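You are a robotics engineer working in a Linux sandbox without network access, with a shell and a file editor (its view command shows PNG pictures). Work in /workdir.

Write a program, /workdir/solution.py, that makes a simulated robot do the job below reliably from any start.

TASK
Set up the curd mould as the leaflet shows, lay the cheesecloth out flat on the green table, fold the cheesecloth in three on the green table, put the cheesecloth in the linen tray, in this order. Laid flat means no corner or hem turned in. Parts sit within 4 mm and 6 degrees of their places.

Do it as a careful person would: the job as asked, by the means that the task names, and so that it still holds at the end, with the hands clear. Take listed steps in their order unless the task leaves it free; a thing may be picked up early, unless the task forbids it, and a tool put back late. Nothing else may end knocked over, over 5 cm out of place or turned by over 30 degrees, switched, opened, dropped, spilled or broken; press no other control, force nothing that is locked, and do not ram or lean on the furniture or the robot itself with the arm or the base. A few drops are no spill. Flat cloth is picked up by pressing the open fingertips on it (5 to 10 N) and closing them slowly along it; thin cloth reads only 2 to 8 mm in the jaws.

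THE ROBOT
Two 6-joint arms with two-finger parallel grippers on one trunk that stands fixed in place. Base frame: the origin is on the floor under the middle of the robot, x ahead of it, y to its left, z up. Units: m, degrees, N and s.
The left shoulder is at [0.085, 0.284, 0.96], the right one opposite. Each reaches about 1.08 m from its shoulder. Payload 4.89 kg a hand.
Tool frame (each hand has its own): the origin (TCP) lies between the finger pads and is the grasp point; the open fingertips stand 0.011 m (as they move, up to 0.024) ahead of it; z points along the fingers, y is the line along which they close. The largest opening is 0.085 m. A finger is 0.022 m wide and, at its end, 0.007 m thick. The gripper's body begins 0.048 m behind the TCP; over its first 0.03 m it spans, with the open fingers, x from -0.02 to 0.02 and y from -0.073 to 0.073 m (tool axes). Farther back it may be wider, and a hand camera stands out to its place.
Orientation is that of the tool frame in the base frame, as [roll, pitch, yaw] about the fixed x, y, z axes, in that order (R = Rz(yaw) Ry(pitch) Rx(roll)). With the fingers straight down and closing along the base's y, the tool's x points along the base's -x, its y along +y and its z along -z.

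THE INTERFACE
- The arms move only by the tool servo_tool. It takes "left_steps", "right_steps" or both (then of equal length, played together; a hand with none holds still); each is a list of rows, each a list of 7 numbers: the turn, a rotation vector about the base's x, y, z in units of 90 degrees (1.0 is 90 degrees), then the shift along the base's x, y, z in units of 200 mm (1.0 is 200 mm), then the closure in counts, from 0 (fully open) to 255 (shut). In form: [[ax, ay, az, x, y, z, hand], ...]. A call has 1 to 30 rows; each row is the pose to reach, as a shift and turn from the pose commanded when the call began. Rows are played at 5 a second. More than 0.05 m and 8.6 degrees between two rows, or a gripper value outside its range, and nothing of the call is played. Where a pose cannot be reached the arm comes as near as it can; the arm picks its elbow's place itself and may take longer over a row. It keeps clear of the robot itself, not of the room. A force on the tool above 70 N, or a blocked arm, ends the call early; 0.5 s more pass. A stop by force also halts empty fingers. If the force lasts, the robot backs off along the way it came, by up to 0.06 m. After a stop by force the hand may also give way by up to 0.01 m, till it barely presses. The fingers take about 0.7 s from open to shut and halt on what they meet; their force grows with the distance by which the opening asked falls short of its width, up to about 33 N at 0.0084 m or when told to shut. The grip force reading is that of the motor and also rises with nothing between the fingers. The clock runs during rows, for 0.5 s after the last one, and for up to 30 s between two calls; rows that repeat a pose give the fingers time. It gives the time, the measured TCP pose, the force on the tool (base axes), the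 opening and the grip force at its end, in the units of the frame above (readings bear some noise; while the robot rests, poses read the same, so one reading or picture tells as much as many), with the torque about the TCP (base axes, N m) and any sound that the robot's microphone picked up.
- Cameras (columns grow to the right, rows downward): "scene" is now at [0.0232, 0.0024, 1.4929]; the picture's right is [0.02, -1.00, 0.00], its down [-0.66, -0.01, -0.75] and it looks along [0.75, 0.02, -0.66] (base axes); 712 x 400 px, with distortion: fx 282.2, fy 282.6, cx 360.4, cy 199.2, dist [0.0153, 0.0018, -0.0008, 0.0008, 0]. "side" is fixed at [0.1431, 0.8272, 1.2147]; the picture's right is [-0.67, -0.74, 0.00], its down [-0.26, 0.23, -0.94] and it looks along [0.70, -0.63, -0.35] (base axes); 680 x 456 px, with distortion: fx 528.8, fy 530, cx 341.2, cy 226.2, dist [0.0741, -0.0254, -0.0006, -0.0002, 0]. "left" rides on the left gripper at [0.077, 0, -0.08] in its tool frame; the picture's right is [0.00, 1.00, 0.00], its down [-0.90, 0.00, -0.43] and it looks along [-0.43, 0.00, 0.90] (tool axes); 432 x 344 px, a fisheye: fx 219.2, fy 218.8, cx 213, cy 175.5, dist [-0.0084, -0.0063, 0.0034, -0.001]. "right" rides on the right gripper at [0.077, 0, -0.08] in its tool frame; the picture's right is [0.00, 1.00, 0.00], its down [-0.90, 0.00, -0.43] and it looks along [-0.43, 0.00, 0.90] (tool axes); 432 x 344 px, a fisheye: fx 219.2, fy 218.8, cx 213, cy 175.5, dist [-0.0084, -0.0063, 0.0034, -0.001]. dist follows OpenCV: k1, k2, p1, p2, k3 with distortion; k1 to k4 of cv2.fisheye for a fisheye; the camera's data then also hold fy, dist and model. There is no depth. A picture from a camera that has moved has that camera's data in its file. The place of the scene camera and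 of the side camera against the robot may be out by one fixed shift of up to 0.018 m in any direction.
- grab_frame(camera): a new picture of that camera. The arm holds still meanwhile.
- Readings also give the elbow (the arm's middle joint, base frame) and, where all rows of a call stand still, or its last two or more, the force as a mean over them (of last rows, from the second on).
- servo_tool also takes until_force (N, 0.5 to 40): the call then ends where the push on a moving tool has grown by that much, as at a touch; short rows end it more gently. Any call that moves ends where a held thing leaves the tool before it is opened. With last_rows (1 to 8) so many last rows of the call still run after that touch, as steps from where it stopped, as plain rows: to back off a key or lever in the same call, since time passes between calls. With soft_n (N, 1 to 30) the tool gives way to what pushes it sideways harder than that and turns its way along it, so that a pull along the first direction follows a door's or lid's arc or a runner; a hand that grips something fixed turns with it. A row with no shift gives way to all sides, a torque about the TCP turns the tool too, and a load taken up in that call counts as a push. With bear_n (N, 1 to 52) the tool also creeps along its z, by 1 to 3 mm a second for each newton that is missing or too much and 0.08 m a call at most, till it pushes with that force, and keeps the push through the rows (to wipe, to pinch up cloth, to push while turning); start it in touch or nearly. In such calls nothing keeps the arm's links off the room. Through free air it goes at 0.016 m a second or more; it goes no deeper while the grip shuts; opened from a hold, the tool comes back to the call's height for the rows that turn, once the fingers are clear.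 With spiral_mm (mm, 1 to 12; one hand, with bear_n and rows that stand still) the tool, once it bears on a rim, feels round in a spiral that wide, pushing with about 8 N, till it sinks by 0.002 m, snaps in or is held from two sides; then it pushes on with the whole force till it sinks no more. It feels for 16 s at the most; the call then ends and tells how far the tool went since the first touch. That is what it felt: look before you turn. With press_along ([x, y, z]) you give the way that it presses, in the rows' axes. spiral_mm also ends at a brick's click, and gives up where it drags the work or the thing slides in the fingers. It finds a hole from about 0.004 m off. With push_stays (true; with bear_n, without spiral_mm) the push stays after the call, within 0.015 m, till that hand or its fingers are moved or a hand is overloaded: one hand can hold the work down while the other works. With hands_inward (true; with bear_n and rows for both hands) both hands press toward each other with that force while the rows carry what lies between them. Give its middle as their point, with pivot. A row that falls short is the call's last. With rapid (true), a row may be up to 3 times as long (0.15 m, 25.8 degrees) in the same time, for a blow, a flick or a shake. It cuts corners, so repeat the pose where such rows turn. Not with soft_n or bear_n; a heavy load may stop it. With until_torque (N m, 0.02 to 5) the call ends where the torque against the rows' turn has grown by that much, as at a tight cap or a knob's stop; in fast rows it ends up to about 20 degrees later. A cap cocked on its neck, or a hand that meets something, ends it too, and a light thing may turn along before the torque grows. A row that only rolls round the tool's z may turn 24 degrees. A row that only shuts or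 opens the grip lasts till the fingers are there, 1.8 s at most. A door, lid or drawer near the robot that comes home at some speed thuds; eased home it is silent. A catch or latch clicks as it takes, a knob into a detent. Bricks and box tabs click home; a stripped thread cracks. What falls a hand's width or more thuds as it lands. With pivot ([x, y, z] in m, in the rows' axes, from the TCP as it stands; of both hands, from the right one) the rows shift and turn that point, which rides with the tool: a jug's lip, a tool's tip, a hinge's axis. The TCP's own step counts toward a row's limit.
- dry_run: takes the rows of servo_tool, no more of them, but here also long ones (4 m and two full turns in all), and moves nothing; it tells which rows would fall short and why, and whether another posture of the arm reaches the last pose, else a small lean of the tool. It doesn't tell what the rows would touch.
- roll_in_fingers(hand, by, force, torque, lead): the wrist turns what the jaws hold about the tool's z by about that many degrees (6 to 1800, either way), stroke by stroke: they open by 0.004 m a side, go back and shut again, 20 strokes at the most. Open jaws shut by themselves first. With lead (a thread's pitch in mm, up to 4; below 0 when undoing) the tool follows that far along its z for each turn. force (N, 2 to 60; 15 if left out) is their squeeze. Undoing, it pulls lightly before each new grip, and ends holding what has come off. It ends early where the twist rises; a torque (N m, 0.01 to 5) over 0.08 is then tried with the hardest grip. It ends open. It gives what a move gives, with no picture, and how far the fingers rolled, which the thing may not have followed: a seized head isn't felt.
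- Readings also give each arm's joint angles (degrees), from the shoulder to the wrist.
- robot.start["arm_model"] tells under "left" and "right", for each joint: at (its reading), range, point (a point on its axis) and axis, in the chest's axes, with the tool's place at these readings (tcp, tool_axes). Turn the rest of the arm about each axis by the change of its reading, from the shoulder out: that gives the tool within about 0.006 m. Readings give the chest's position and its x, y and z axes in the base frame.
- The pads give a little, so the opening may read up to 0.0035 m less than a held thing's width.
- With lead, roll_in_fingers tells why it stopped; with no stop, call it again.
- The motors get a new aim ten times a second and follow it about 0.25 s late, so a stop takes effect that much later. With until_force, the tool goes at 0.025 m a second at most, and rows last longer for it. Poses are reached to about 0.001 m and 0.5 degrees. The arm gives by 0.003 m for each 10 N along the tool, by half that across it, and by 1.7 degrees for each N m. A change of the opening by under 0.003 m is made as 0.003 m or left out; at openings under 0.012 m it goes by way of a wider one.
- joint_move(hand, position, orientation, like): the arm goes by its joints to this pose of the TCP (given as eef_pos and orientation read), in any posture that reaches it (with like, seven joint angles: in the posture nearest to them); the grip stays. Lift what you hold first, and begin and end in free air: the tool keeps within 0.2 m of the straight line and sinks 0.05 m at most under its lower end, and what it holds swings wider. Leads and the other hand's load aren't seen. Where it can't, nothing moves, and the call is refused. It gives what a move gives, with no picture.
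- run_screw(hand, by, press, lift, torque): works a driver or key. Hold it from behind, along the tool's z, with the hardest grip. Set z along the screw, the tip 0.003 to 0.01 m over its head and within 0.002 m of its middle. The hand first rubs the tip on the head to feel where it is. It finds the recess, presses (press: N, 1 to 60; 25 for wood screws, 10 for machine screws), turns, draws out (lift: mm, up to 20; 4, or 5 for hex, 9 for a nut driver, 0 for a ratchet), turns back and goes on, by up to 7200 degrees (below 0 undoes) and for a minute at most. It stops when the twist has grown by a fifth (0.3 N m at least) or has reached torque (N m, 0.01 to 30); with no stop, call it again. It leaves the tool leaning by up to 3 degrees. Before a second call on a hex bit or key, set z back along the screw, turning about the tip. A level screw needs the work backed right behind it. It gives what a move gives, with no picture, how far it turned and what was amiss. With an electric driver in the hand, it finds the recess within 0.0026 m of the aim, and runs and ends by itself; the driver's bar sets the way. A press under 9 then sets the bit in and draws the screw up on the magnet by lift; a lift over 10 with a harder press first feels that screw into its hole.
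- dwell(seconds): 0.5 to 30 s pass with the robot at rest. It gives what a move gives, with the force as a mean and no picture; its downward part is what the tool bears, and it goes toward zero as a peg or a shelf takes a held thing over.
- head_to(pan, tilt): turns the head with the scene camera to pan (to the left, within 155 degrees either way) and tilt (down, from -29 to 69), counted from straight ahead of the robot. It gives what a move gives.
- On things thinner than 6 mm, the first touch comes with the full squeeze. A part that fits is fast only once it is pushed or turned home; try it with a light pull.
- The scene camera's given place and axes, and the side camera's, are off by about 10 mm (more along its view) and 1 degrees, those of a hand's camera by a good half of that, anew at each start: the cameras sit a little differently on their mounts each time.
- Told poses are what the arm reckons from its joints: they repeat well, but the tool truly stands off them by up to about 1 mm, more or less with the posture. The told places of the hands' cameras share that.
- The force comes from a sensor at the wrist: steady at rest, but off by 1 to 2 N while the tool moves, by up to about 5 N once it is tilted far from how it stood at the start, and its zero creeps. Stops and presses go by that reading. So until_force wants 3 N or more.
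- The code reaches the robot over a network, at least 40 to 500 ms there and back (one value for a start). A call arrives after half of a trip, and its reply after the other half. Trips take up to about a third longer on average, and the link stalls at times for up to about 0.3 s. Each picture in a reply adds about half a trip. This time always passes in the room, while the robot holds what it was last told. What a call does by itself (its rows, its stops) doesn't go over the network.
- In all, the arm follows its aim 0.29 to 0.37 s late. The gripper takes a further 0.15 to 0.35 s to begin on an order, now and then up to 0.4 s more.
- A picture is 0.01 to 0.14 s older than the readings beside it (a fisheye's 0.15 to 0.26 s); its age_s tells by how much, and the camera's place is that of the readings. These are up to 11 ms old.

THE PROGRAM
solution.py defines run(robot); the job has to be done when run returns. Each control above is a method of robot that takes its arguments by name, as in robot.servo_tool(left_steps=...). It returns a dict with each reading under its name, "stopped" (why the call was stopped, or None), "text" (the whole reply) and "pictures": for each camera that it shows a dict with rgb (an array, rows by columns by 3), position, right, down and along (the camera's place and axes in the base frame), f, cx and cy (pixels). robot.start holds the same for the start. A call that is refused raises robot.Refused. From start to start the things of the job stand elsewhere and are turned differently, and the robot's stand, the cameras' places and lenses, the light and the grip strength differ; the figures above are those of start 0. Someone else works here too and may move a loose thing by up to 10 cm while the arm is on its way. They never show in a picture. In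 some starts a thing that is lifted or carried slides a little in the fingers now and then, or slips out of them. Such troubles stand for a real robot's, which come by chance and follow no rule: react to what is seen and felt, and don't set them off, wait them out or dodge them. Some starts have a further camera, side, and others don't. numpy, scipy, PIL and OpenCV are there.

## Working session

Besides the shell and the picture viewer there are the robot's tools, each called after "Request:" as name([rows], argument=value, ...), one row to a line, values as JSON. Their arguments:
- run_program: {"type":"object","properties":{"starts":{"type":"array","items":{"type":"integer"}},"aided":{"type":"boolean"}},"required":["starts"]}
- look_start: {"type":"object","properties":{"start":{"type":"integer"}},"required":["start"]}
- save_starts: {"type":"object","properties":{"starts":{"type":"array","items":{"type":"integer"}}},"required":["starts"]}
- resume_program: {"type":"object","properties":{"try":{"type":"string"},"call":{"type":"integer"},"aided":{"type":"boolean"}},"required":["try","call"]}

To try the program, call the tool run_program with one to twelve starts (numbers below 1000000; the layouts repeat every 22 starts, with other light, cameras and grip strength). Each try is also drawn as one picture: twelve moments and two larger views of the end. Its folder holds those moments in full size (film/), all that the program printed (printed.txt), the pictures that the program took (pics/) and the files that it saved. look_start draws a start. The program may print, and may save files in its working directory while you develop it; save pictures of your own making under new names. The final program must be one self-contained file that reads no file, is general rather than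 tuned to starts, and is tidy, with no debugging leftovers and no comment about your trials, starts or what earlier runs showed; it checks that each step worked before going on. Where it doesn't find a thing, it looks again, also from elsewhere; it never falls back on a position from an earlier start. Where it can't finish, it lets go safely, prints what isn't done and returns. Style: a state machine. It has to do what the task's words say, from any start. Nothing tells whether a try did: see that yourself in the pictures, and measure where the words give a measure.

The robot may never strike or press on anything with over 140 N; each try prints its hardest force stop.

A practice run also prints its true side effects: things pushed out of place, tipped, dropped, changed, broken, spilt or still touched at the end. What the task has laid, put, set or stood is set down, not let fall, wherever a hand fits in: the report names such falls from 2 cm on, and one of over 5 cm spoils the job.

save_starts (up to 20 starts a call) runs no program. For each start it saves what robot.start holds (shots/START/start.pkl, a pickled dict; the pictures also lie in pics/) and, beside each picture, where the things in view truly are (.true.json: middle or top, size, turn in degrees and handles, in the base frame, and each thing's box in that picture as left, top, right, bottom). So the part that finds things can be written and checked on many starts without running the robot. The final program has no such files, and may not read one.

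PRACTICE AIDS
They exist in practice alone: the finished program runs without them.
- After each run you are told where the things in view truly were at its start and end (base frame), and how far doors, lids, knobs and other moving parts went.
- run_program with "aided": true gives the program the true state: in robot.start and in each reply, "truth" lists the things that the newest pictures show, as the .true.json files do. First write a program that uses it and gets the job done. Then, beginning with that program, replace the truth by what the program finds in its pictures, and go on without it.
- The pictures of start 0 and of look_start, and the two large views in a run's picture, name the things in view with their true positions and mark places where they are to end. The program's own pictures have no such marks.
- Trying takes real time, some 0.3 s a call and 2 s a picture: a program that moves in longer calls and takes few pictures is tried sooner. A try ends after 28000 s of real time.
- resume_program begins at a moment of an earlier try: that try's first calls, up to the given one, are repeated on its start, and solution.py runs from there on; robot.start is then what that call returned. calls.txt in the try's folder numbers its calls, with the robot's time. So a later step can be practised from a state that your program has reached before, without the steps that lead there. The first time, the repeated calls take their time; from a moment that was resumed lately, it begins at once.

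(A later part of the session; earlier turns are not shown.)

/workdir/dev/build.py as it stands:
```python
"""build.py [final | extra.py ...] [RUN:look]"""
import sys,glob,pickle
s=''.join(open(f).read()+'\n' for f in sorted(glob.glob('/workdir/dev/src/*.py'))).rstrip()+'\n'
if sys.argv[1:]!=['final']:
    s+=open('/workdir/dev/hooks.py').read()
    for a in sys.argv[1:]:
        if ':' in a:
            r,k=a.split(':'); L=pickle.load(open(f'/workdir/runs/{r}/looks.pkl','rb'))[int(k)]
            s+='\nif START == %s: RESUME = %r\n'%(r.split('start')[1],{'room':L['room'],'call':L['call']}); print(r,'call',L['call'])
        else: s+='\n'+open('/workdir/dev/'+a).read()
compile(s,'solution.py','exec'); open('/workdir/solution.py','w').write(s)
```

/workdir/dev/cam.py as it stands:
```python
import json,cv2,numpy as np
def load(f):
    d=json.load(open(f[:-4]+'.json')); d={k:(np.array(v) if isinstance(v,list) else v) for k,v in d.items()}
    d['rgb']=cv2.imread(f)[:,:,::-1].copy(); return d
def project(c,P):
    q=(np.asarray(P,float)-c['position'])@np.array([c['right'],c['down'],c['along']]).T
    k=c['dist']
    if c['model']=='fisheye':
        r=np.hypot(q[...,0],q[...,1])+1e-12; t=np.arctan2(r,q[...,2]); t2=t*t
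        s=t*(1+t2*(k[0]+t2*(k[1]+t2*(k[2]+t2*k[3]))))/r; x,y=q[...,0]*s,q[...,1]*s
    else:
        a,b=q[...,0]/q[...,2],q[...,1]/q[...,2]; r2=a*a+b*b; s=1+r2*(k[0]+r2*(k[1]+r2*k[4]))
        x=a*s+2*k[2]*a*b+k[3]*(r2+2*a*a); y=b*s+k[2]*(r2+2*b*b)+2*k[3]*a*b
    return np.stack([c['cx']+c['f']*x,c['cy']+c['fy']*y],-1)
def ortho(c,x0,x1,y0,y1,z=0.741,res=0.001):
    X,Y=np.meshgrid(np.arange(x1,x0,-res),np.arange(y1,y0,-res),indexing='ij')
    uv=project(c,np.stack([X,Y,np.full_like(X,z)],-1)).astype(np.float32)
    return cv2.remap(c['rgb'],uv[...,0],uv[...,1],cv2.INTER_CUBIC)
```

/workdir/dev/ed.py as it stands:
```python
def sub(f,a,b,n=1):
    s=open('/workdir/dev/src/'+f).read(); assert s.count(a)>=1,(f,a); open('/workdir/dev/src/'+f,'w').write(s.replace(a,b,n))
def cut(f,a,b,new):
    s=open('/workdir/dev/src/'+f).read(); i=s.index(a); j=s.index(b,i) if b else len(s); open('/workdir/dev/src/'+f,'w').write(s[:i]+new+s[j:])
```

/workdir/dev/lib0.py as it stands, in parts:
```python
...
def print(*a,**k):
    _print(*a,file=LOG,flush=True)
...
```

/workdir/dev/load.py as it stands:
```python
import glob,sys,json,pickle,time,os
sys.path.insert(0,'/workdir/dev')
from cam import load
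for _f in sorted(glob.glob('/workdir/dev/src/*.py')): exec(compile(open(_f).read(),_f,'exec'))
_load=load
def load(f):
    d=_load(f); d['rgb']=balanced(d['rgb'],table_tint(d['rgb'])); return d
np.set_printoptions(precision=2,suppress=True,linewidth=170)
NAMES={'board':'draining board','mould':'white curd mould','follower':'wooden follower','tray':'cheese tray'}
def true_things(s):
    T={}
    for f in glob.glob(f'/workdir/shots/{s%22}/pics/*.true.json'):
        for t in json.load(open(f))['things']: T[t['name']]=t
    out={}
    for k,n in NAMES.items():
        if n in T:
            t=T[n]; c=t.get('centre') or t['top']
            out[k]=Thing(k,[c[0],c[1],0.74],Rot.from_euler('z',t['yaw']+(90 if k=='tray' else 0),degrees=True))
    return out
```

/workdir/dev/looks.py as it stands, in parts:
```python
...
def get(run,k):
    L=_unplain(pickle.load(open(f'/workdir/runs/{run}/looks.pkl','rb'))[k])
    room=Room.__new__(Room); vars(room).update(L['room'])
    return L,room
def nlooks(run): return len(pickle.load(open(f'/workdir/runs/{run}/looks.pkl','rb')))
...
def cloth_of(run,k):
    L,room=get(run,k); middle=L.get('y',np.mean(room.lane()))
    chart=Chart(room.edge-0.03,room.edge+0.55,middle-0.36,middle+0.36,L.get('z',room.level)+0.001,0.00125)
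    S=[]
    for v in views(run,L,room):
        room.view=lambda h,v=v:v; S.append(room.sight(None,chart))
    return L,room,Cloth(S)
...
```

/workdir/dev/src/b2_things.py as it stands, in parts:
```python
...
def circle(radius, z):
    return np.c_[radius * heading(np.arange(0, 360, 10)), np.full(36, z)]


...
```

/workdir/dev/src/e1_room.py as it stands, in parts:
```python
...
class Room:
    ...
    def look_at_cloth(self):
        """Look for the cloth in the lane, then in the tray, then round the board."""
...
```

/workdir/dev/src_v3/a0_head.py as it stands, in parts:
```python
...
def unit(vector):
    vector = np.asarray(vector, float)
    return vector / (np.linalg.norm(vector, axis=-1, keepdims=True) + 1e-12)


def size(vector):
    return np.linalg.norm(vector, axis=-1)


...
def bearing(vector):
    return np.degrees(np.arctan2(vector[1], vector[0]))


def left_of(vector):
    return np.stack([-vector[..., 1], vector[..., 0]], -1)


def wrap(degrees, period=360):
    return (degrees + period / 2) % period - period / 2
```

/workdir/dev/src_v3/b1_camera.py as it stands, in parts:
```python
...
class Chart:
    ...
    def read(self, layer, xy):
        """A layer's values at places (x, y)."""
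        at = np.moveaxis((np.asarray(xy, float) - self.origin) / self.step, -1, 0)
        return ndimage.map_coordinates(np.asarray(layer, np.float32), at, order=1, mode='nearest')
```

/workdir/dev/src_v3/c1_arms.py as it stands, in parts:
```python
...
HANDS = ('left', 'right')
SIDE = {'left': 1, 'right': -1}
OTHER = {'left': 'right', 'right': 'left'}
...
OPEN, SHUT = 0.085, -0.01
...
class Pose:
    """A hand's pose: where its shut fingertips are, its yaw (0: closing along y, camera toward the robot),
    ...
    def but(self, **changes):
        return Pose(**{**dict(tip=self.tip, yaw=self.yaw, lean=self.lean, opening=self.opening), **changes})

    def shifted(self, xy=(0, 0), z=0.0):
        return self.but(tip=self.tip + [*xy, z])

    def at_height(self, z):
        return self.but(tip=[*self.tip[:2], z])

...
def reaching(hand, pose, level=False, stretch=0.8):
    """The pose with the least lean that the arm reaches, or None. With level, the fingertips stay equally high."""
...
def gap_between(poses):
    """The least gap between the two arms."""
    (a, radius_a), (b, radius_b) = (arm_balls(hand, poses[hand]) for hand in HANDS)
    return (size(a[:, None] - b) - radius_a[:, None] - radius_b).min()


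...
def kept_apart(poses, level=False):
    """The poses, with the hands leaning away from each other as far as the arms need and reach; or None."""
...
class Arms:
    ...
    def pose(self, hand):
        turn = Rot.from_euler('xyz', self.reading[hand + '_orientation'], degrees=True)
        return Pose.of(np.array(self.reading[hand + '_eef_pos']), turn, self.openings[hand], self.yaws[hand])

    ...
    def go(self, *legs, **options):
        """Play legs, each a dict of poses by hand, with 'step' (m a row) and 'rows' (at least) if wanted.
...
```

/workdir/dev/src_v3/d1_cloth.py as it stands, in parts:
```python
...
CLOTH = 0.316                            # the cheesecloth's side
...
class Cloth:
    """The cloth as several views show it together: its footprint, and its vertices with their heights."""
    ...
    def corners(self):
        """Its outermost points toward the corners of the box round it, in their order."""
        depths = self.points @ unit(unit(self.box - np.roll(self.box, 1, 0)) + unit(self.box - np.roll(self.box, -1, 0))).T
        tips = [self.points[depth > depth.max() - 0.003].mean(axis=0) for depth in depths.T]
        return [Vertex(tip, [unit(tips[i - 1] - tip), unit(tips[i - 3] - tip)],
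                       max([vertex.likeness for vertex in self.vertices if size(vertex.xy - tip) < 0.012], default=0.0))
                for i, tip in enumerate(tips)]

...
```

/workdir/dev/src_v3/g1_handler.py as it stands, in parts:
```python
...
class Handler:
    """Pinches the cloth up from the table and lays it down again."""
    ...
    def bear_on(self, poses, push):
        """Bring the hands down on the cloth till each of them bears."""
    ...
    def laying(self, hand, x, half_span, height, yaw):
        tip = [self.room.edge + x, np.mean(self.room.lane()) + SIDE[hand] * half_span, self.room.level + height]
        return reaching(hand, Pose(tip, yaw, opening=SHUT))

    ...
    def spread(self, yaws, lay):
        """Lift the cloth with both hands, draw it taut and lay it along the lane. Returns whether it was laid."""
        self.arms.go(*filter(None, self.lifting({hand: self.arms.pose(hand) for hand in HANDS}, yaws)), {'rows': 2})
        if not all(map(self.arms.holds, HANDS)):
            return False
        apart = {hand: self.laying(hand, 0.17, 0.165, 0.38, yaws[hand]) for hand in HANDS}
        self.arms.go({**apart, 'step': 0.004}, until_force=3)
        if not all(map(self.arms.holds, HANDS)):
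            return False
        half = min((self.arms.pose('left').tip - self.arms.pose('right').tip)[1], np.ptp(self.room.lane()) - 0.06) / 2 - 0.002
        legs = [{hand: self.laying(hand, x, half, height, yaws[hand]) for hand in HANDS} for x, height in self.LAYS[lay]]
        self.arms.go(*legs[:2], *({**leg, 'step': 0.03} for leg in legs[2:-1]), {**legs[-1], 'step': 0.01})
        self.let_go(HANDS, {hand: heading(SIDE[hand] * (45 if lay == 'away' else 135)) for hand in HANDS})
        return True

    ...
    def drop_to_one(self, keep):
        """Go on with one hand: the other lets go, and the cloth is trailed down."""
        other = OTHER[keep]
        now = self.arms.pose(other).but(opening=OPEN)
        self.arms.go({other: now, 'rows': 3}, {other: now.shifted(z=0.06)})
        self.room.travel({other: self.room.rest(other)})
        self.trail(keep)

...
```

View /workdir/v/a.png

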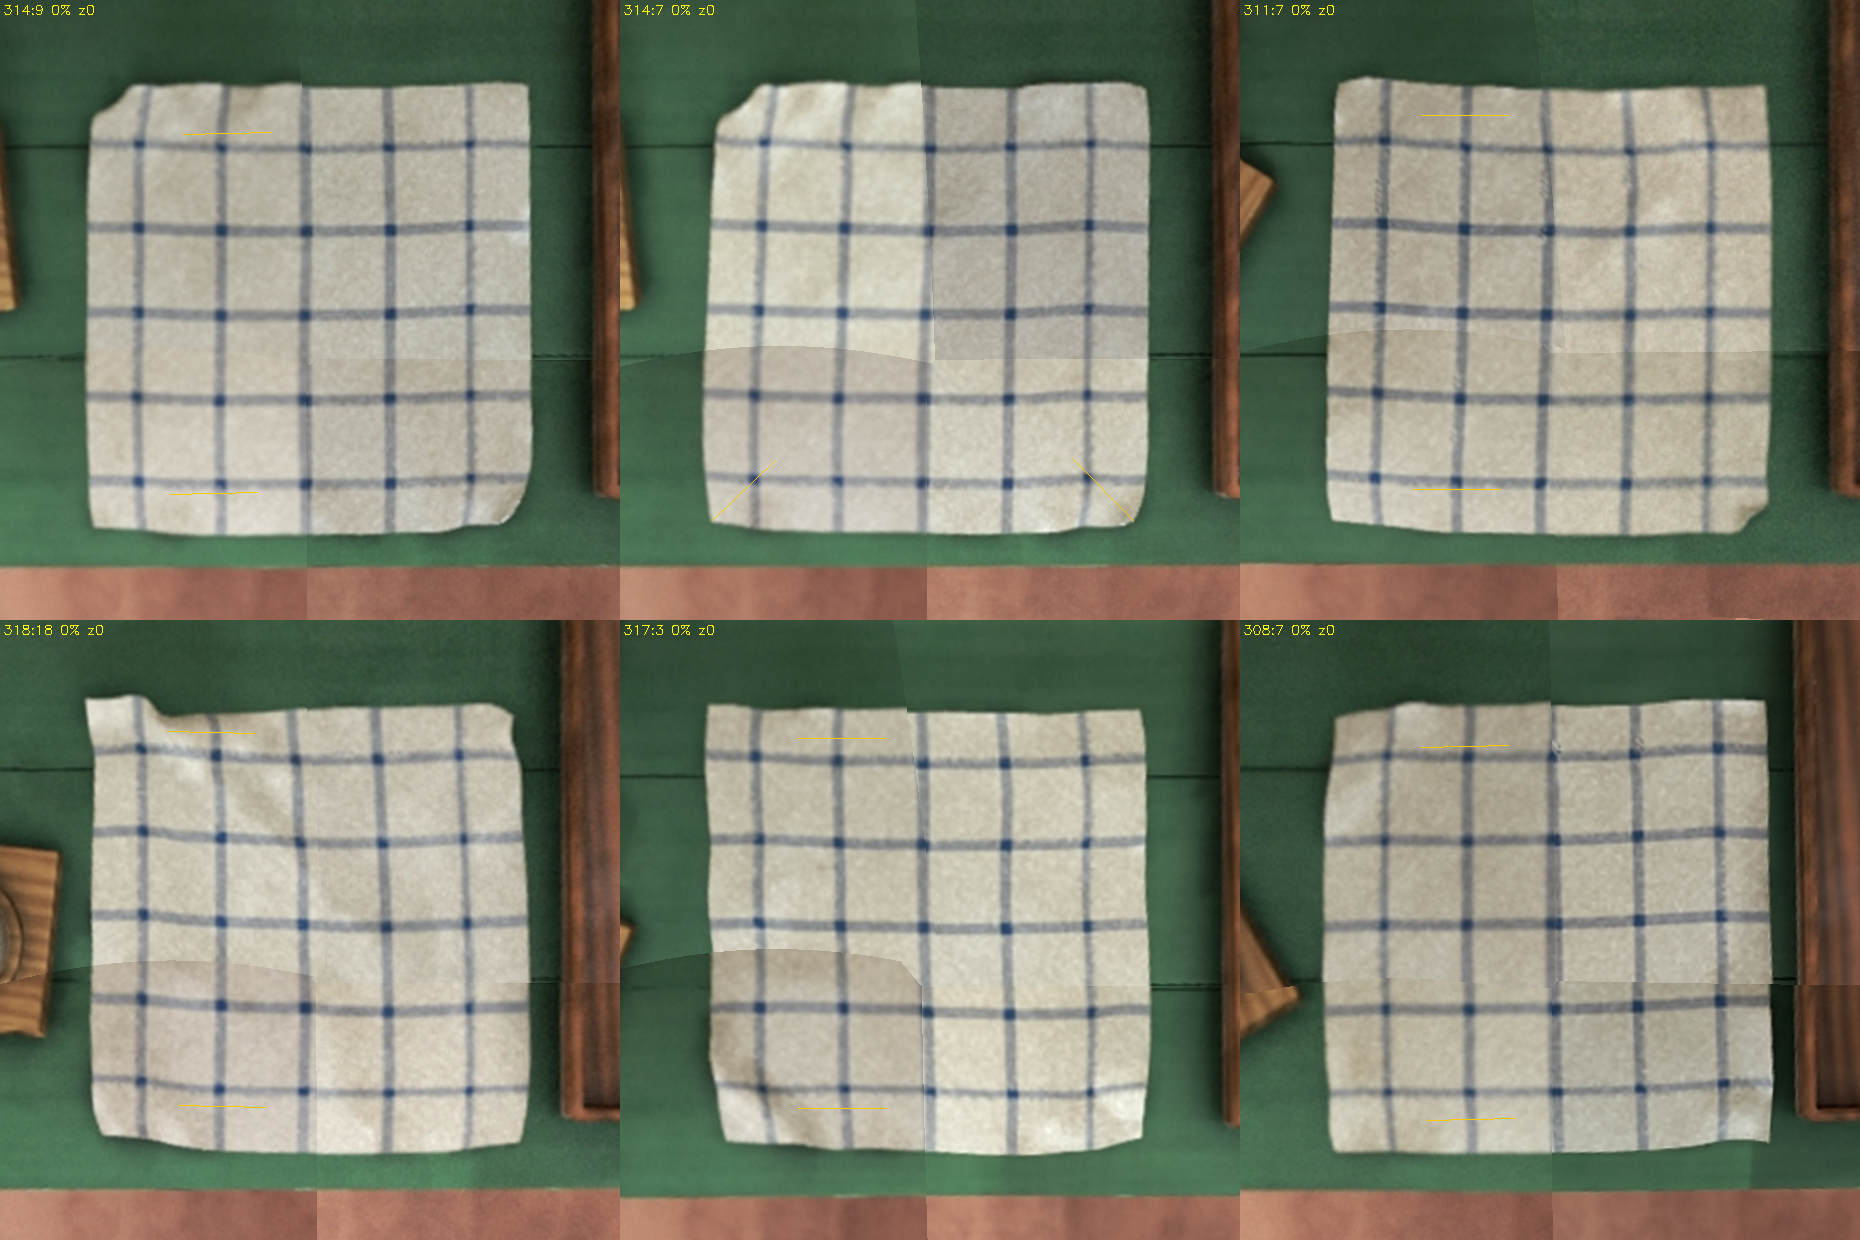

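```bash
cd /workdir; cat > /tmp/e.py <<'EOF'
exec(open('/workdir/dev/ed.py').read())
sub('g1_handler.py',"""        legs = [{hand: self.laying(hand, x, half, height, yaws[hand]) for hand in HANDS} for x, height in self.LAYS[lay]]
""","""        legs = [kept_apart({hand: self.laying(hand, x, half, height, yaws[hand]) for hand in HANDS})
                for x, height in self.LAYS[lay]]
        if half < 0.058 or None in legs:
            return False
""")
sub('g1_handler.py',"""        now = self.arms.pose(other).but(opening=OPEN)
        self.arms.go({other: now, 'rows': 3}, {other: now.shifted(z=0.06)})
""","""        now = self.arms.pose(other).but(opening=0.035)
        away = unit((now.tip - self.arms.pose(keep).tip)[:2])
        self.arms.go({other: now, 'rows': 3}, {'rows': 2}, {other: now.shifted(0.07 * away, 0.05), 'step': 0.025})
""")
EOF
python /tmp/e.py; python - <<'EOF'
exec(open('/workdir/dev/load.py').read())
class R: pass
H=Handler.__new__(Handler); H.room=R(); H.room.edge=0.58; H.room.level=0.74; H.room.lane=lambda:(-0.25,0.15)
for lay,y in (('away',45),('near',-45),('away',-135),('near',135),('over',-45)):
  for half in (0.05,0.06,0.07,0.085,0.1,0.12):
    out=[]
    for x,h in H.LAYS[lay]:
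        P={k:H.laying(k,x,half,h,y*SIDE[k]) for k in HANDS}; K=kept_apart(P)
        out.append('%4.0f/%s'%(1000*gap_between(P), K and '%2.0f'%max(size(K[k].lean-P[k].lean) for k in HANDS)))
    print(lay,y,half,*out)
EOF
grep -h -B6 "SPREAD" runs/041_start310/log.txt | cut -c1-200 | head -20; grep PINCH runs/041_start312/log.txt | sed -n 11,13p
```

```text
away 45 0.05  -43/20  -43/20  -43/20  -43/20  -44/20  -40/18
away 45 0.06  -49/16  -49/16  -49/16  -49/16  -43/14  -39/14
away 45 0.07  -29/12  -29/12  -29/12  -29/12  -27/10  -22/10
away 45 0.085    1/ 4    1/ 4    1/ 4    1/ 4    1/ 4    5/ 4
away 45 0.1   31/ 0   31/ 0   31/ 0   31/ 0   31/ 0   35/ 0
away 45 0.12   71/ 0   71/ 0   71/ 0   71/ 0   71/ 0   73/ 0
near -45 0.05   17/ 0   -1/ 6  -19/12  -19/12  -19/12  -19/12
near -45 0.06   36/ 0   16/ 0    1/ 6    1/ 6    1/ 6    1/ 6
near -45 0.07   54/ 0   36/ 0   21/ 0   21/ 0   21/ 0   21/ 0
near -45 0.085   82/ 0   63/ 0   51/ 0   51/ 0   51/ 0   51/ 0
near -45 0.1  110/ 0   91/ 0   81/ 0   81/ 0   81/ 0   81/ 0
near -45 0.12  147/ 0  130/ 0  121/ 0  121/ 0  121/ 0  121/ 0
away -135 0.05  -19/12  -19/12  -19/12  -19/12  -15/10  -11/10
away -135 0.06    1/ 6    1/ 6    1/ 6    1/ 6    4/ 4    6/ 4
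away -135 0.07   21/ 0   21/ 0   21/ 0   21/ 0   22/ 0   26/ 0
away -135 0.085   51/ 0   51/ 0   51/ 0   51/ 0   51/ 0   54/ 0
away -135 0.1   81/ 0   81/ 0   81/ 0   81/ 0   81/ 0   84/ 0
away -135 0.12  121/ 0  121/ 0  121/ 0  121/ 0  121/ 0  122/ 0
near 135 0.05   -4/ 4  -35/12  -43/20  -43/20  -43/20  -35/16
near 135 0.06   14/ 0  -22/10  -49/16  -49/16  -49/16  -49/16
near 135 0.07   29/ 0   -5/ 6  -29/12  -29/12  -29/12  -29/12
near 135 0.085   57/ 0   20/ 0    1/ 4    1/ 4    1/ 4    1/ 4
near 135 0.1   82/ 0   46/ 0   31/ 0   31/ 0   31/ 0   31/ 0
near 135 0.12  116/ 0   85/ 0   71/ 0   71/ 0   71/ 0   71/ 0
over -45 0.05   21/ 0   14/ 2    1/ 6  -19/12  -19/12  -19/12  -19/12
over -45 0.06   39/ 0   31/ 0   18/ 0    1/ 6    1/ 6    1/ 6    1/ 6
over -45 0.07   58/ 0   50/ 0   37/ 0   21/ 0   21/ 0   21/ 0   21/ 0
over -45 0.085   85/ 0   78/ 0   65/ 0   51/ 0   51/ 0   51/ 0   51/ 0
over -45 0.1  112/ 0  105/ 0   94/ 0   81/ 0   81/ 0   81/ 0   81/ 0
over -45 0.12  150/ 0  144/ 0  131/ 0  121/ 0  121/ 0  121/ 0  121/ 0
#85 t=141 r=282 n4  L [0.8879, -0.0122, 0.7893] F[0.8, 0.3, 2.2] w0.0024 g5 R [0.8619, -0.1168, 0.7873] F[0.4, 0.0, -1.0] w0.0044 g31 
   PINCH ['left', 'right'] left [ 0.856 -0.018] yaw 80 lean 30 (0.83,-0.01 h14 a84 l0.44) right [ 0.872 -0.146] yaw 15 lean 4 (0.88,-0.18 h48 a97 l0.11)
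#86 t=145 r=314 n16  L [0.7445, -0.0307, 1.141] F[1.3, -1.4, 1.3] w0.0024 g6 R [0.7467, -0.1437, 1.142] F[0.9, 1.5, 0.3] w0.0044 g31 
#87 t=146 r=321 n30 until_force L [0.7449, -0.0285, 1.1409] F[0.6, -0.8, 1.0] w0.0024 g6 R [0.7462, -0.1457, 1.1417] F[0.9, 0.8, 1.2] w0.0044 g31 stopped in row 3 (right hand): the force on the tool c
#88 t=152 r=373 n28  L [0.622, -0.0346, 0.7791] F[-5.4, 28.2, 14.1] w0.0028 g6 R [0.6257, -0.1425, 0.7701] F[8.0, -27.9, -4.4] w0.0048 g30 
#89 t=155 r=391 n9  L [0.6031, -0.0219, 0.8599] F[-1.1, 4.3, -0.6] w0.0544 g0 R [0.6048, -0.154, 0.8607] F[0.9, -5.2, 0.1] w0.0548 g0 
   SPREAD True near
   PINCH ['left', 'right'] left [ 0.913 -0.015] yaw -87 lean 30 (0.94,-0.01 h22 a115 l0.01) right [ 0.848 -0.099] yaw -32 lean 6 (0.83,-0.12 h12 a89 l0.64)
   PINCH ['right'] right [ 0.707 -0.032] yaw -43 lean 0 (0.73,-0.01 h26 a90 l0.34)
   PINCH ['left', 'right'] left [0.823 0.109] yaw -64 lean 16 (0.85,0.12 h24 a81 l0.12) right [0.755 0.027] yaw 50 lean 16 (0.77,0.00 h12 a105 l0.29)
```

```bash
cd /workdir; cat > dev/x10.py <<'EOF'
def smooth(self, cloth, corner, inn=0.033, start=0.012, force=4, end=0.715):
    out = unit(corner.xy - cloth.middle)
    hand = 'left' if out[1] > 0 else 'right'
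    yaw = wrap(bearing(out) + 90, 180)
    def at(hand, xy): return reaching(hand, Pose([*xy, self.room.level], yaw, opening=SHUT))
    hold = at(OTHER[hand], cloth.middle - 0.03 * out)
    way = [kept_apart({hand: at(hand, xy), OTHER[hand]: hold}) for xy in
           (corner.xy - start * out, corner.xy - (start + inn) * out, cloth.middle + end * CLOTH * out)]
    push = dict(bear_n=force, press_along=[0, 0, -1])
    self.bear_on(way[0], push)
    self.arms.go(*({**{h: poses[h].at_height(self.arms.pose(h).tip[2]) for h in HANDS}, 'step': 0.008} for poses in way[1:]), **push)
    self.arms.go({h: self.arms.pose(h).shifted(z=0.06) for h in HANDS})
VARIANTS = [dict(inn=0.001, start=0.05), dict(), dict(force=8)]
def main(job):
    job.mould_set = job.seated = True
    cloth = job.room.look_at_cloth()
    place = min(cloth.corners(), key=lambda c: size(c.xy - cloth.middle)).xy
    for v in VARIANTS:
        corner = min(cloth.corners(), key=lambda c: size(c.xy - place))
        smooth(job.handler, cloth, corner, **v)
        cloth = job.room.look_at_cloth()
        _SUM.append(str(np.int32([1000 * size(q.xy - cloth.middle) for q in cloth.corners()])))
EOF
python dev/build.py x10.py 041_start314:7 041_start319:5 041_start311:7
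```

```text
041_start314 call 198
041_start319 call 169
041_start311 call 196
```

Request:
resume_program(try="041_start314", call=198, aided=true)

```text
start 314: the program ran to its end; ended at 497 s after 51 calls; force stops 0; side effects: none; picture: runs/042_start314/film.png
truly, at the start (base frame, m): draining board middle [0.82, 0.232, 0.753], turned 97.0 degrees; white curd mould middle [0.868, 0.405, 0.769], turned 63.0 degrees; wooden follower middle [0.722, 0.391, 0.762], turned 154.0 degrees; cheesecloth middle [0.903, -0.052, 0.77], its own corners [[0.861, -0.022, 0.741], [0.869, -0.131, 0.741], [0.837, -0.041, 0.765], [0.945, 0.034, 0.74]], 19% lying open; green table top [0.875, 0.0, 0.74], turned -90.0 degrees; cheese tray top [0.825, -0.35, 0.746], turned -90.0 degrees
truly, at the end (base frame, m): draining board middle [0.814, 0.291, 0.753], turned 129.0 degrees; white curd mould middle [0.816, 0.291, 0.787], turned 96.0 degrees; wooden follower middle [0.817, 0.29, 0.818], turned -174.0 degrees; cheesecloth middle [0.861, 0.065, 0.749], its own corners [[0.955, -0.054, 0.741], [0.999, 0.141, 0.741], [0.777, 0.155, 0.741], [0.737, -0.024, 0.741]], 58% lying open; green table top [0.875, 0.0, 0.74], turned -90.0 degrees; cheese tray top [0.825, -0.35, 0.746], turned -90.0 degrees; linen tray middle [0.825, -0.35, 0.755], turned -90.0 degrees
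99 40 [160 134 176 114] 51 [163 152 170 146] 58 [176 147 187 129] | done 0 real 1265
```

Request:
resume_program(try="041_start319", call=169, aided=true)

```text
start 319: the program ran to its end; ended at 401 s after 16 calls; force stops 1, the hardest at 70 N; side effects: none; picture: runs/043_start319/film.png
truly, at the start (base frame, m): draining board middle [0.745, 0.308, 0.753], turned -97.0 degrees; white curd mould middle [0.862, 0.515, 0.769], turned -90.0 degrees; wooden follower middle [0.689, 0.489, 0.762], turned 34.0 degrees; cheesecloth middle [0.908, 0.031, 0.766], its own corners [[0.875, 0.059, 0.741], [0.913, -0.052, 0.741], [0.851, 0.03, 0.749], [0.899, 0.14, 0.741]], 18% lying open; green table top [0.875, 0.05, 0.74], turned -90.0 degrees; cheese tray top [0.825, -0.3, 0.746], turned -90.0 degrees; linen tray middle [0.825, -0.3, 0.755], turned -90.0 degrees
truly, at the end (base frame, m): draining board middle [0.745, 0.308, 0.753], turned -97.0 degrees; white curd mould middle [0.746, 0.308, 0.787], turned -89.0 degrees; wooden follower middle [0.746, 0.308, 0.818], turned 28.0 degrees; cheesecloth middle [0.806, 0.1, 0.755], its own corners [[0.796, 0.131, 0.74], [0.91, 0.21, 0.741], [0.864, -0.009, 0.741], [0.67, 0.056, 0.741]], 43% lying open; green table top [0.875, 0.05, 0.74], turned -90.0 degrees; cheese tray top [0.825, -0.3, 0.746], turned -90.0 degrees; leaflet middle [1.045, 0.363, 0.873], turned -89.0 degrees; linen tray middle [0.825, -0.3, 0.755], turned -90.0 degrees
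92 EXC Blocked('stopped in row 4 (left hand): the force on the tool passed its limit at | done 0 real 966
```

```bash
cd /workdir; cut -c1-260 runs/042_start314/log.txt | sed -n 4,16p; cut -c1-260 runs/043_start319/log.txt | sed -n 4,12p; python dev/looks.py 042_start314:0,1,2,3 400 4
```

```text
   LOOK 0 239_left.png area 0.99 [0.317 0.324] fill 0.97 flat False [207 217 199 213] folded False (0.99, 0.756, [[0.915, -0.198, 0.741], [0.894, 0.079, 0.741], [0.608, 0.11, 0.741], [0.609, -0.186, 0.756]]) c0(0.92,-0.20 h2 a104 l0.39) c3(0.61,-0.19 h14 a100 
#208 t=427 r=1064 n10  L [0.8633, 0.061, 0.8341] F[0.0, -0.1, -0.3] w0.0000 g22 R [0.7379, -0.0671, 0.8337] F[-0.7, 0.0, 0.5] w0.0000 g20 
#209 t=428 r=1067 n4  L [0.8633, 0.0609, 0.7712] F[0.0, 0.2, -0.4] w0.0000 g21 R [0.7381, -0.0673, 0.7713] F[-0.9, -0.5, 0.0] w0.0000 g20 
#210 t=430 r=1071 n5 bear_n L [0.8634, 0.0607, 0.7653] F[-0.7, 0.2, 4.4] w0.0000 g20 R [0.738, -0.0673, 0.7648] F[-1.1, -0.5, 3.6] w0.0000 g20 
#211 t=433 r=1082 n11 bear_n L [0.914, 0.1137, 0.7656] F[-4.1, -4.6, 5.1] w0.0000 g22 R [0.7382, -0.0659, 0.7648] F[1.6, 1.5, 4.7] w0.0000 g21 
#212 t=435 r=1086 n2  L [0.9151, 0.115, 0.8219] F[-2.3, -1.7, -1.2] w0.0000 g21 R [0.7378, -0.0663, 0.8219] F[1.4, 1.3, -0.7] w0.0000 g20 
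#213 t=438 r=1095 n10  L [0.8884, 0.068, 0.9348] F[-0.1, 0.2, -1.1] w0.0851 g0 R [0.8893, -0.1546, 0.9338] F[-0.9, -0.3, -0.2] w0.0851 g0 
#216 t=442 r=1101 n8  L [0.7099, 0.0663, 0.9339] F[0.4, 0.2, -1.2] w0.0851 g0 R [0.7103, -0.1535, 0.9337] F[-0.3, -0.5, 0.1] w0.0851 g0 
#219 t=445 r=1107 n7  L [0.7796, 0.0661, 1.0535] F[-0.2, 0.3, -1.0] w0.0851 g0 R [0.7797, -0.1542, 1.0532] F[-0.7, -0.5, -0.8] w0.0851 g0 
   LOOK 1 254_left.png area 0.40 [0.322 0.189] fill 0.65 flat False [160 134 176 114] folded False (0.4, 0.796, [[0.879, -0.09, 0.741], [0.981, 0.134, 0.747], [0.771, 0.058, 0.741], [0.767, -0.092, 0.745]]) (0.81,-0.08 h0 a98 l0.24) c0(0.88,-0.09 h2 a99 l0.43)
#222 t=449 r=1114 n10  L [0.8819, 0.1457, 0.8328] F[0.3, 1.0, -0.5] w0.0000 g21 R [0.8526, 0.0081, 0.834] F[-1.2, -0.3, -1.0] w0.0000 g21 
#223 t=451 r=1118 n4  L [0.8812, 0.1457, 0.7715] F[-0.1, 0.0, -0.6] w0.0000 g21 R [0.8518, 0.0079, 0.7718] F[-0.7, -0.9, 0.3] w0.0000 g21 
#224 t=453 r=1124 n5 bear_n L [0.8811, 0.146, 0.7656] F[-1.0, 0.8, 5.4] w0.0000 g21 R [0.8521, 0.0078, 0.7659] F[-1.4, -1.0, 3.2] w0.0000 g20 
   LOOK 0 210_left.png area 0.92 [0.318 0.317] fill 0.91 flat False [214 201 214 182] folded False (0.94, 0.764, [[0.615, 0.171, 0.741], [0.892, 0.136, 0.741], [0.927, -0.129, 0.741], [0.617, -0.135, 0.741]]) c2(0.92,-0.13 h2 a94 l0.82) c0(0.61,0.17 h2 a99 l0.
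#179 t=388 r=913 n12  L [0.8557, 0.1022, 0.8344] F[0.6, -0.2, 0.5] w0.0000 g27 R [0.7373, -0.0102, 0.8336] F[1.0, 0.3, -0.7] w0.0000 g26 
#180 t=390 r=917 n4  L [0.8559, 0.1025, 0.7727] F[0.4, 0.0, 0.5] w0.0000 g27 R [0.7362, -0.0099, 0.7728] F[0.3, 0.4, -0.5] w0.0000 g27 
#181 t=392 r=922 n5 bear_n L [0.8559, 0.1028, 0.7653] F[0.1, 0.7, 0.9] w0.0000 g26 R [0.7368, -0.0099, 0.7655] F[-0.2, -0.1, 3.3] w0.0000 g26 
#182 t=394 r=930 n5 bear_n L [0.8559, 0.1028, 0.7652] F[-0.5, 0.7, 3.6] w0.0000 g26 R [0.7369, -0.0099, 0.7655] F[0.0, 0.1, 3.2] w0.0000 g26 
#183 t=398 r=948 n13 bear_n L [0.9192, 0.16, 0.7655] F[-11.5, -12.3, 4.5] w0.0000 g27 R [0.7406, -0.0049, 0.7656] F[10.9, 11.3, 1.3] w0.0000 g27 
#184 t=399 r=956 n2  L [0.9191, 0.1608, 0.8218] F[-10.5, -11.0, 0.0] w0.0000 g26 R [0.7405, -0.0053, 0.8234] F[11.6, 11.8, -1.0] w0.0000 g27 
#185 t=401 r=966 n11  L [0.9206, 0.1597, 0.9025] F[-0.4, 1.3, 0.7] w0.0220 g0 R [0.7433, -0.0061, 0.9006] F[0.5, 0.9, -0.4] w0.0220 g0 stopped in row 4 (left hand): the force on the tool passed its limit at 70 N (the readings are from after the stop); the comm
Traceback (most recent call last):
```

View /workdir/v/a.png

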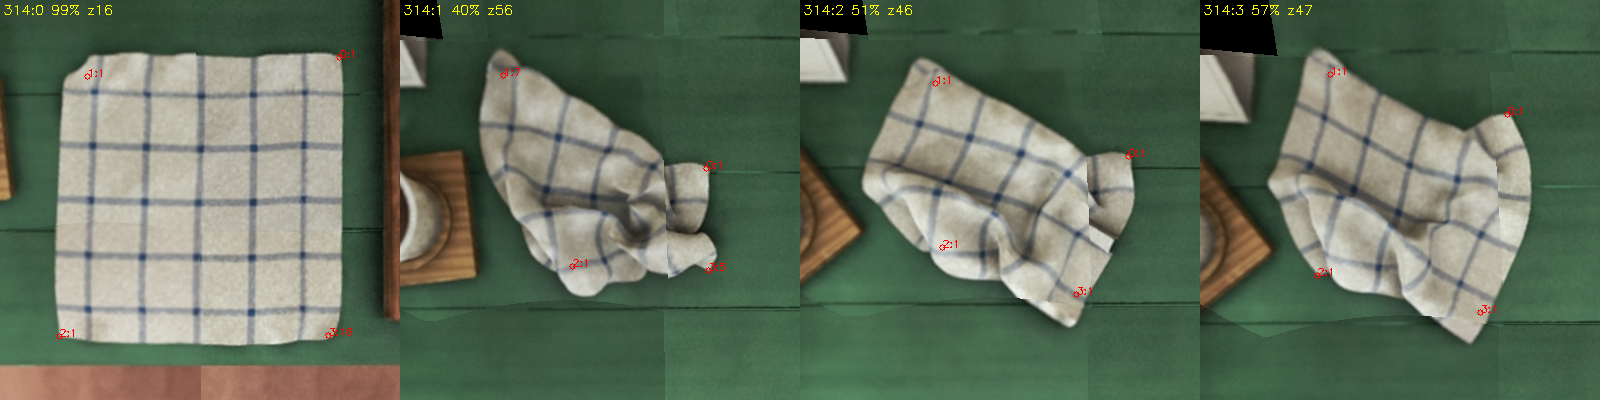

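```bash
cd /workdir; cat dev/t_ear2.py | head -40; ls runs | sed 's/_start.*//' | uniq -c | tr '\n' ' '
```

```text
import pickle,glob,sys,numpy as np,re
R=[]
for d in sorted(sum([glob.glob('runs/%s_start*'%a) for a in sys.argv[1:]],[])):
    try: Ls=pickle.load(open(d+'/looks.pkl','rb'))
    except: continue
    def rad(L):
        T=np.array(L['truth']['own_corners']); m=(T[0,:2]+T[2,:2])/2; return T,np.linalg.norm(T[:,:2]-m,axis=1)
    for k,L in enumerate(Ls[:-2]):
        if not L['truth'] or L['truth']['lies_open']<0.94 or len(L.get('pinch',[]))!=2: continue
        if not 0.7<Ls[k+1]['truth']['lies_open']<0.9 or 'pinch' in Ls[k+1]: continue
        T,r=rad(L); T2,r2=rad(Ls[k+2])
        if T2[:,2].min()<0.735 or T[:,2].min()<0.735: continue
        for i in (1,3):
            p=any(np.linalg.norm(np.array(q[1])-T[i,:2])<0.07 for q in L['pinch'])
            R.append((p,r[i],r2[i]))
R=np.array(R)
for p in (0,1):
    for lo,hi in ((0,0.185),(0.185,0.2),(0.2,0.3)):
        Q=R[(R[:,0]==p)&(R[:,1]>=lo)&(R[:,1]<hi)]
        print('pinched' if p else 'far',lo,hi,len(Q),np.sort(np.int32(Q[:,2]*1000)))
      1 002       4 003      12 004       1 005       1 006       6 007       6 008       1 009       1 010       1 011       1 012       1 013       1 014       1 015       1 016       1 017       1 018       1 019       1 020      12 021       1 022      12 023      12 024       1 025       1 026       1 027       1 028       1 029       1 030       1 031       1 032       1 033      12 034       1 035      12 036      12 039      10 040      12 041       1 042       1 043 
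```

```bash
cd /workdir; python dev/t_ear2.py 034 036; cat > dev/t_ear3.py <<'EOF'
import sys
a=sys.argv[1:]; sys.argv=['x']; __name__='lib'
exec(open('/workdir/dev/looks.py').read())
R=[]
for d in sorted(sum([glob.glob('/workdir/runs/%s_*'%x) for x in a],[])):
    r=os.path.basename(d)
    try: n=nlooks(r)
    except: continue
    for k in range(n):
        L,room=get(r,k); t=L['truth']
        if not t or t['lies_open']<0.94: continue
        T=np.array(t['own_corners'])
        if T[:,2].min()<0.735: continue
        c=cloth_of(r,k)[2]
        R.append(dict(run=r,k=k,T=T,open=t['lies_open'],mask=np.packbits(c.mask),shape=c.mask.shape,origin=c.chart.origin,share=c.share))
pickle.dump(R,open('/workdir/dev/ears.pkl','wb')); print(len(R))
EOF
time python dev/t_ear3.py 034 036 042 043
```

```text
far 0 0.185 32 [165 166 167 168 169 169 170 170 171 172 172 172 173 176 176 177 178 187
 187 187 187 189 192 195 198 201 204 205 205 212 221 227]
far 0.185 0.2 35 [161 173 175 175 178 187 187 189 191 192 194 195 198 199 200 200 201 201
 202 204 204 205 206 207 207 207 208 208 208 210 212 217 217 220 224]
far 0.2 0.3 67 [167 175 176 181 189 189 192 192 194 195 196 202 203 203 203 204 204 205
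 205 205 206 206 207 207 208 208 208 208 208 209 209 210 210 210 211 211
 212 212 213 213 213 214 215 215 215 215 216 216 217 218 218 218 218 218
 219 220 220 221 221 222 222 222 223 223 225 227 238]
pinched 0 0.185 5 [189 215 217 220 221]
pinched 0.185 0.2 32 [168 178 189 189 189 190 190 193 193 195 196 196 196 197 197 198 199 199
 200 200 201 201 201 201 204 204 205 206 206 212 214 222]
pinched 0.2 0.3 97 [178 190 195 195 195 196 197 198 198 198 198 200 200 201 201 201 202 202
 202 203 203 203 203 203 204 204 205 205 206 206 206 206 206 206 207 207
 207 207 208 208 208 208 208 208 208 208 209 209 209 209 209 209 209 210
 210 210 211 211 211 211 211 211 211 211 211 212 212 212 212 212 212 212
 212 212 212 212 212 213 213 213 213 213 213 213 213 213 213 213 213 214
 215 215 215 218 220 221 221]
231
real	3m4.120s
user	2m56.998s
sys	0m12.545s
```

```bash
cd /workdir; cat > dev/t_ear4.py <<'EOF'
exec(open('/workdir/dev/load.py').read())
R=pickle.load(open('/workdir/dev/ears.pkl','rb')); rows=[]
for e in R:
    m=np.unpackbits(e['mask'])[:np.prod(e['shape'])].reshape(e['shape'])>0
    c=Cloth.__new__(Cloth); c.points=e['origin']+np.argwhere(m)*0.00125; c.middle=c.points.mean(0); c.vertices=[]
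    c.box=cv2.boxPoints(cv2.minAreaRect(c.points.astype(np.float32))).astype(float)
    for q in c.corners():
        out=unit(q.xy-c.middle); d=(c.points-c.middle)@out; s=(c.points-c.middle)@left_of(out)
        i=np.argmin(size(e['T'][:,:2]-q.xy)); t=e['T'][i]
        w=[np.ptp(s[d>d.max()-x]) for x in (0.005,0.008,0.012)]
        rows.append((e['run'],e['k'],i,size(q.xy-c.middle),(t[:2]-c.middle)@out,t[2]-0.74,*w,e['share'],size(t[:2]-q.xy)))
A=np.array([r[3:] for r in rows])*1000
pickle.dump(rows,open('/workdir/dev/ears2.pkl','wb'))
im=np.full((800,1600,3),255,np.uint8)
for a in A:
    col=(0,0,255) if a[1]<a[0]-8 else (255,0,0) if a[2]>12 else (0,150,0)
    cv2.circle(im,(int((a[0]-170)*13),int(800-(a[1]-150)*10)),3,col,1)
    cv2.circle(im,(800+int((a[0]-170)*13),int(800-a[4]*10)),3,col,1)
for x in range(170,231,10):
    for o in (0,800): cv2.putText(im,str(x),(o+(x-170)*13,795),0,0.45,(0,0,0)); cv2.line(im,(o+(x-170)*13,0),(o+(x-170)*13,780),(220,220,220))
for y in range(0,80,10): cv2.putText(im,str(150+y),(0,800-y*10),0,0.45,(0,0,0)); cv2.putText(im,str(y),(800,800-y*10),0,0.45,(0,0,0)); cv2.line(im,(30,800-y*10),(1600,800-y*10),(220,220,220))
cv2.imwrite('/workdir/v/a.png',im)
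EOF
python dev/t_ear4.py
```

```text
(no output)
```

View /workdir/v/a.png

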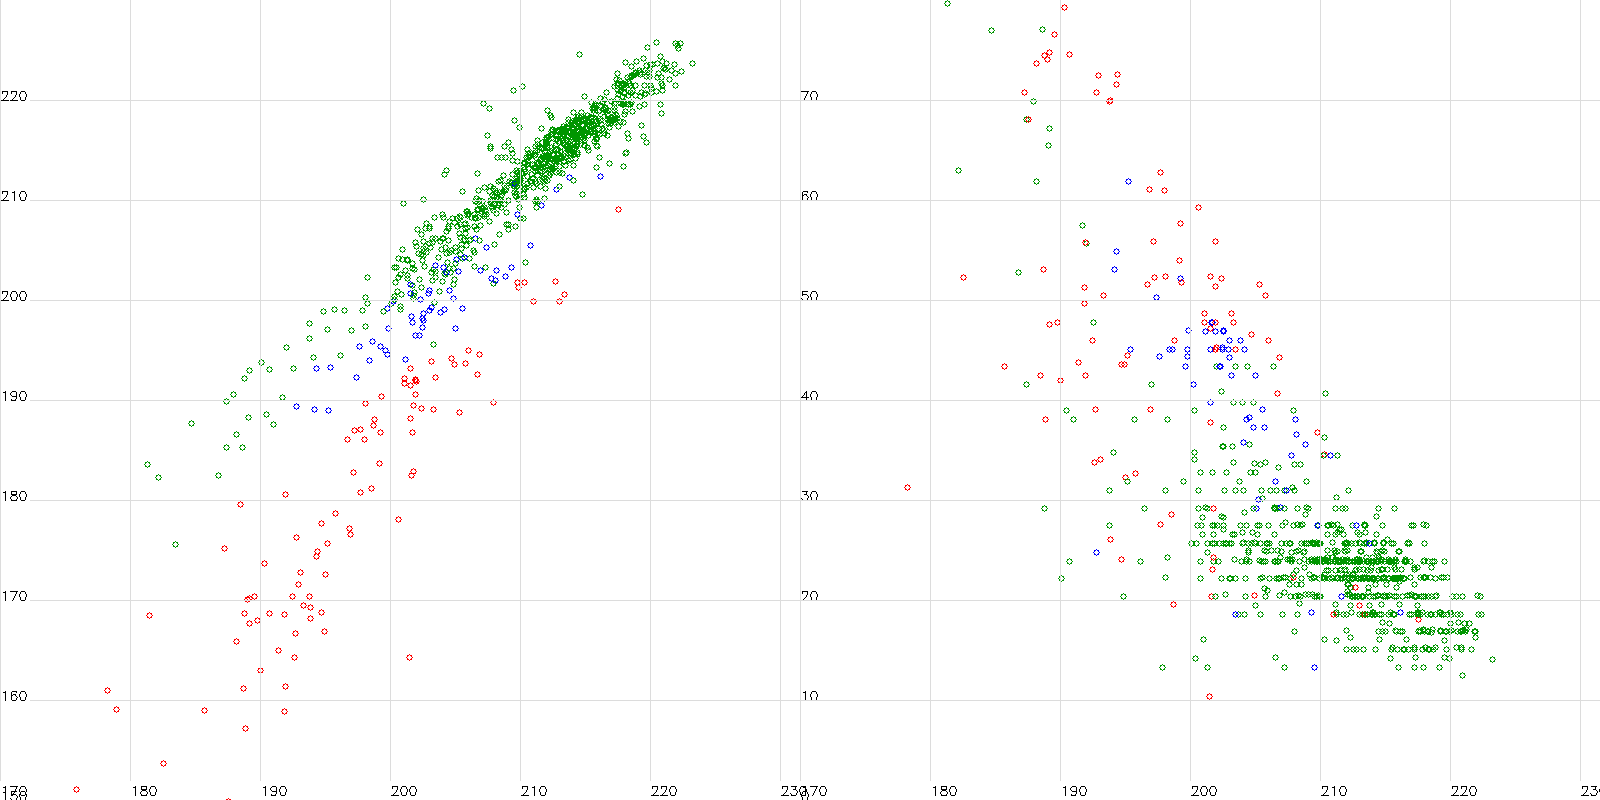

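```bash
cd /workdir; cat > dev/t_ear5.py <<'EOF'
import pickle,numpy as np
rows=pickle.load(open('/workdir/dev/ears2.pkl','rb'))
A=np.array([r[3:] for r in rows]).reshape(-1,4,8)*1000   # reach,true,z,w5,w8,w12,share,dist
names=[(r[0],r[1]) for r in rows[::4]]
bad=((A[...,1]<A[...,0]-8)&(A[...,1]<200))|(A[...,1]<194)
print('sheets',len(A),'with a turned corner',bad.any(1).sum())
for re,w in ((201.6,99),(200,32),(200,36),(201.6,32),(201.6,36),(201.6,40),(203,36),(203,40),(205,40),(205,36),(207,40)):
    ok=((A[...,0]>re)&(A[...,4]<w)).all(1)&(A[:,0,6]>960)
    print(re,w,'pass',ok.sum(),'bad',(ok&bad.any(1)).sum(),'lowest true',np.sort(A[ok][...,1].min(1))[:7].round(),'highest',np.sort(A[ok][...,2].max(1))[-4:].round())
ok=((A[...,0]>201.6)&(A[...,4]<36)).all(1)&(A[:,0,6]>960)
for i in np.flatnonzero(ok&bad.any(1)): print(names[i],A[i][bad[i]].round())
EOF
python dev/t_ear5.py
```

```text
sheets 231 with a turned corner 109
201.6 99 pass 113 bad 15 lowest true [183. 187. 189. 189. 189. 192. 192.] highest [21. 22. 24. 25.]
200 32 pass 76 bad 2 lowest true [183. 187. 199. 199. 200. 200. 200.] highest [12. 12. 19. 25.]
200 36 pass 85 bad 2 lowest true [183. 187. 199. 199. 200. 200. 200.] highest [13. 13. 19. 25.]
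201.6 32 pass 70 bad 2 lowest true [183. 187. 200. 200. 201. 201. 201.] highest [12. 12. 19. 25.]
201.6 36 pass 77 bad 2 lowest true [183. 187. 200. 200. 201. 201. 201.] highest [13. 13. 19. 25.]
201.6 40 pass 84 bad 2 lowest true [183. 187. 200. 200. 201. 201. 201.] highest [16. 19. 21. 25.]
203 36 pass 65 bad 0 lowest true [202. 202. 203. 203. 203. 203. 203.] highest [13. 13. 19. 25.]
203 40 pass 70 bad 0 lowest true [202. 202. 202. 202. 203. 203. 203.] highest [16. 19. 21. 25.]
205 40 pass 55 bad 0 lowest true [202. 202. 202. 203. 203. 203. 204.] highest [14. 19. 21. 25.]
205 36 pass 51 bad 0 lowest true [202. 203. 203. 204. 205. 205. 205.] highest [13. 13. 19. 25.]
207 40 pass 36 bad 0 lowest true [202. 203. 203. 205. 208. 208. 209.] highest [12. 13. 14. 25.]
('034_start61', 37) [[202. 187.   1.  16.  23.  64. 964.  17.]]
('036_start78', 11) [[202. 183.   1.  18.  24.  33. 988.  20.]]
```

```bash
cd /workdir; cat > dev/t_ear6.py <<'EOF'
import pickle,numpy as np,collections,re
rows=pickle.load(open('/workdir/dev/ears2.pkl','rb'))
D=collections.defaultdict(dict)
for r in rows: D[(r[0],r[1])][r[2]]=np.array(r[3:])*1000
def cls(a):
    if a[0]>202.5 and a[4]<39: return 'good'
    if a[2]>12: return 'curl'
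    if a[1]>197: return 'soso'
    return 'ear' if a[1]>176 else 'big'
C=collections.defaultdict(collections.Counter); P=collections.Counter()
cache={}
for (run,k),d in D.items():
    Ls=cache.setdefault(run,None) or pickle.load(open(f'/workdir/runs/{run}/looks.pkl','rb')); cache[run]=Ls
    L=Ls[k]
    if len(L.get('pinch',[]))!=2 or k+2>=len(Ls) or 'pinch' in Ls[k+1] or not 0.6<Ls[k+1]['truth']['lies_open']<0.92: continue
    T=np.array(L['truth']['own_corners']); e=D.get((run,k+2),{})
    for i,a in d.items():
        p=any(np.linalg.norm(np.array(q[1])-T[i,:2])<0.075 for q in L['pinch'])
        C[('pinched' if p else 'far',cls(a))][cls(e[i]) if i in e else '?']+=1
for k in sorted(C): print(k,sum(C[k].values()),dict(C[k].most_common()))
EOF
python dev/t_ear6.py
```

```text
('far', 'big') 24 {'big': 15, 'ear': 5, 'good': 4}
('far', 'curl') 4 {'good': 2, 'ear': 1, 'curl': 1}
('far', 'ear') 37 {'good': 15, 'ear': 11, 'soso': 6, '?': 4, 'big': 1}
('far', 'good') 199 {'good': 167, '?': 20, 'ear': 8, 'soso': 3, 'big': 1}
('far', 'soso') 22 {'good': 18, 'soso': 2, 'big': 1, 'ear': 1}
('pinched', 'big') 3 {'good': 3}
('pinched', 'curl') 22 {'curl': 17, 'good': 4, '?': 1}
('pinched', 'ear') 7 {'good': 3, 'ear': 2, '?': 2}
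('pinched', 'good') 241 {'good': 211, '?': 19, 'soso': 6, 'curl': 4, 'ear': 1}
('pinched', 'soso') 13 {'good': 10, '?': 2, 'soso': 1}
```

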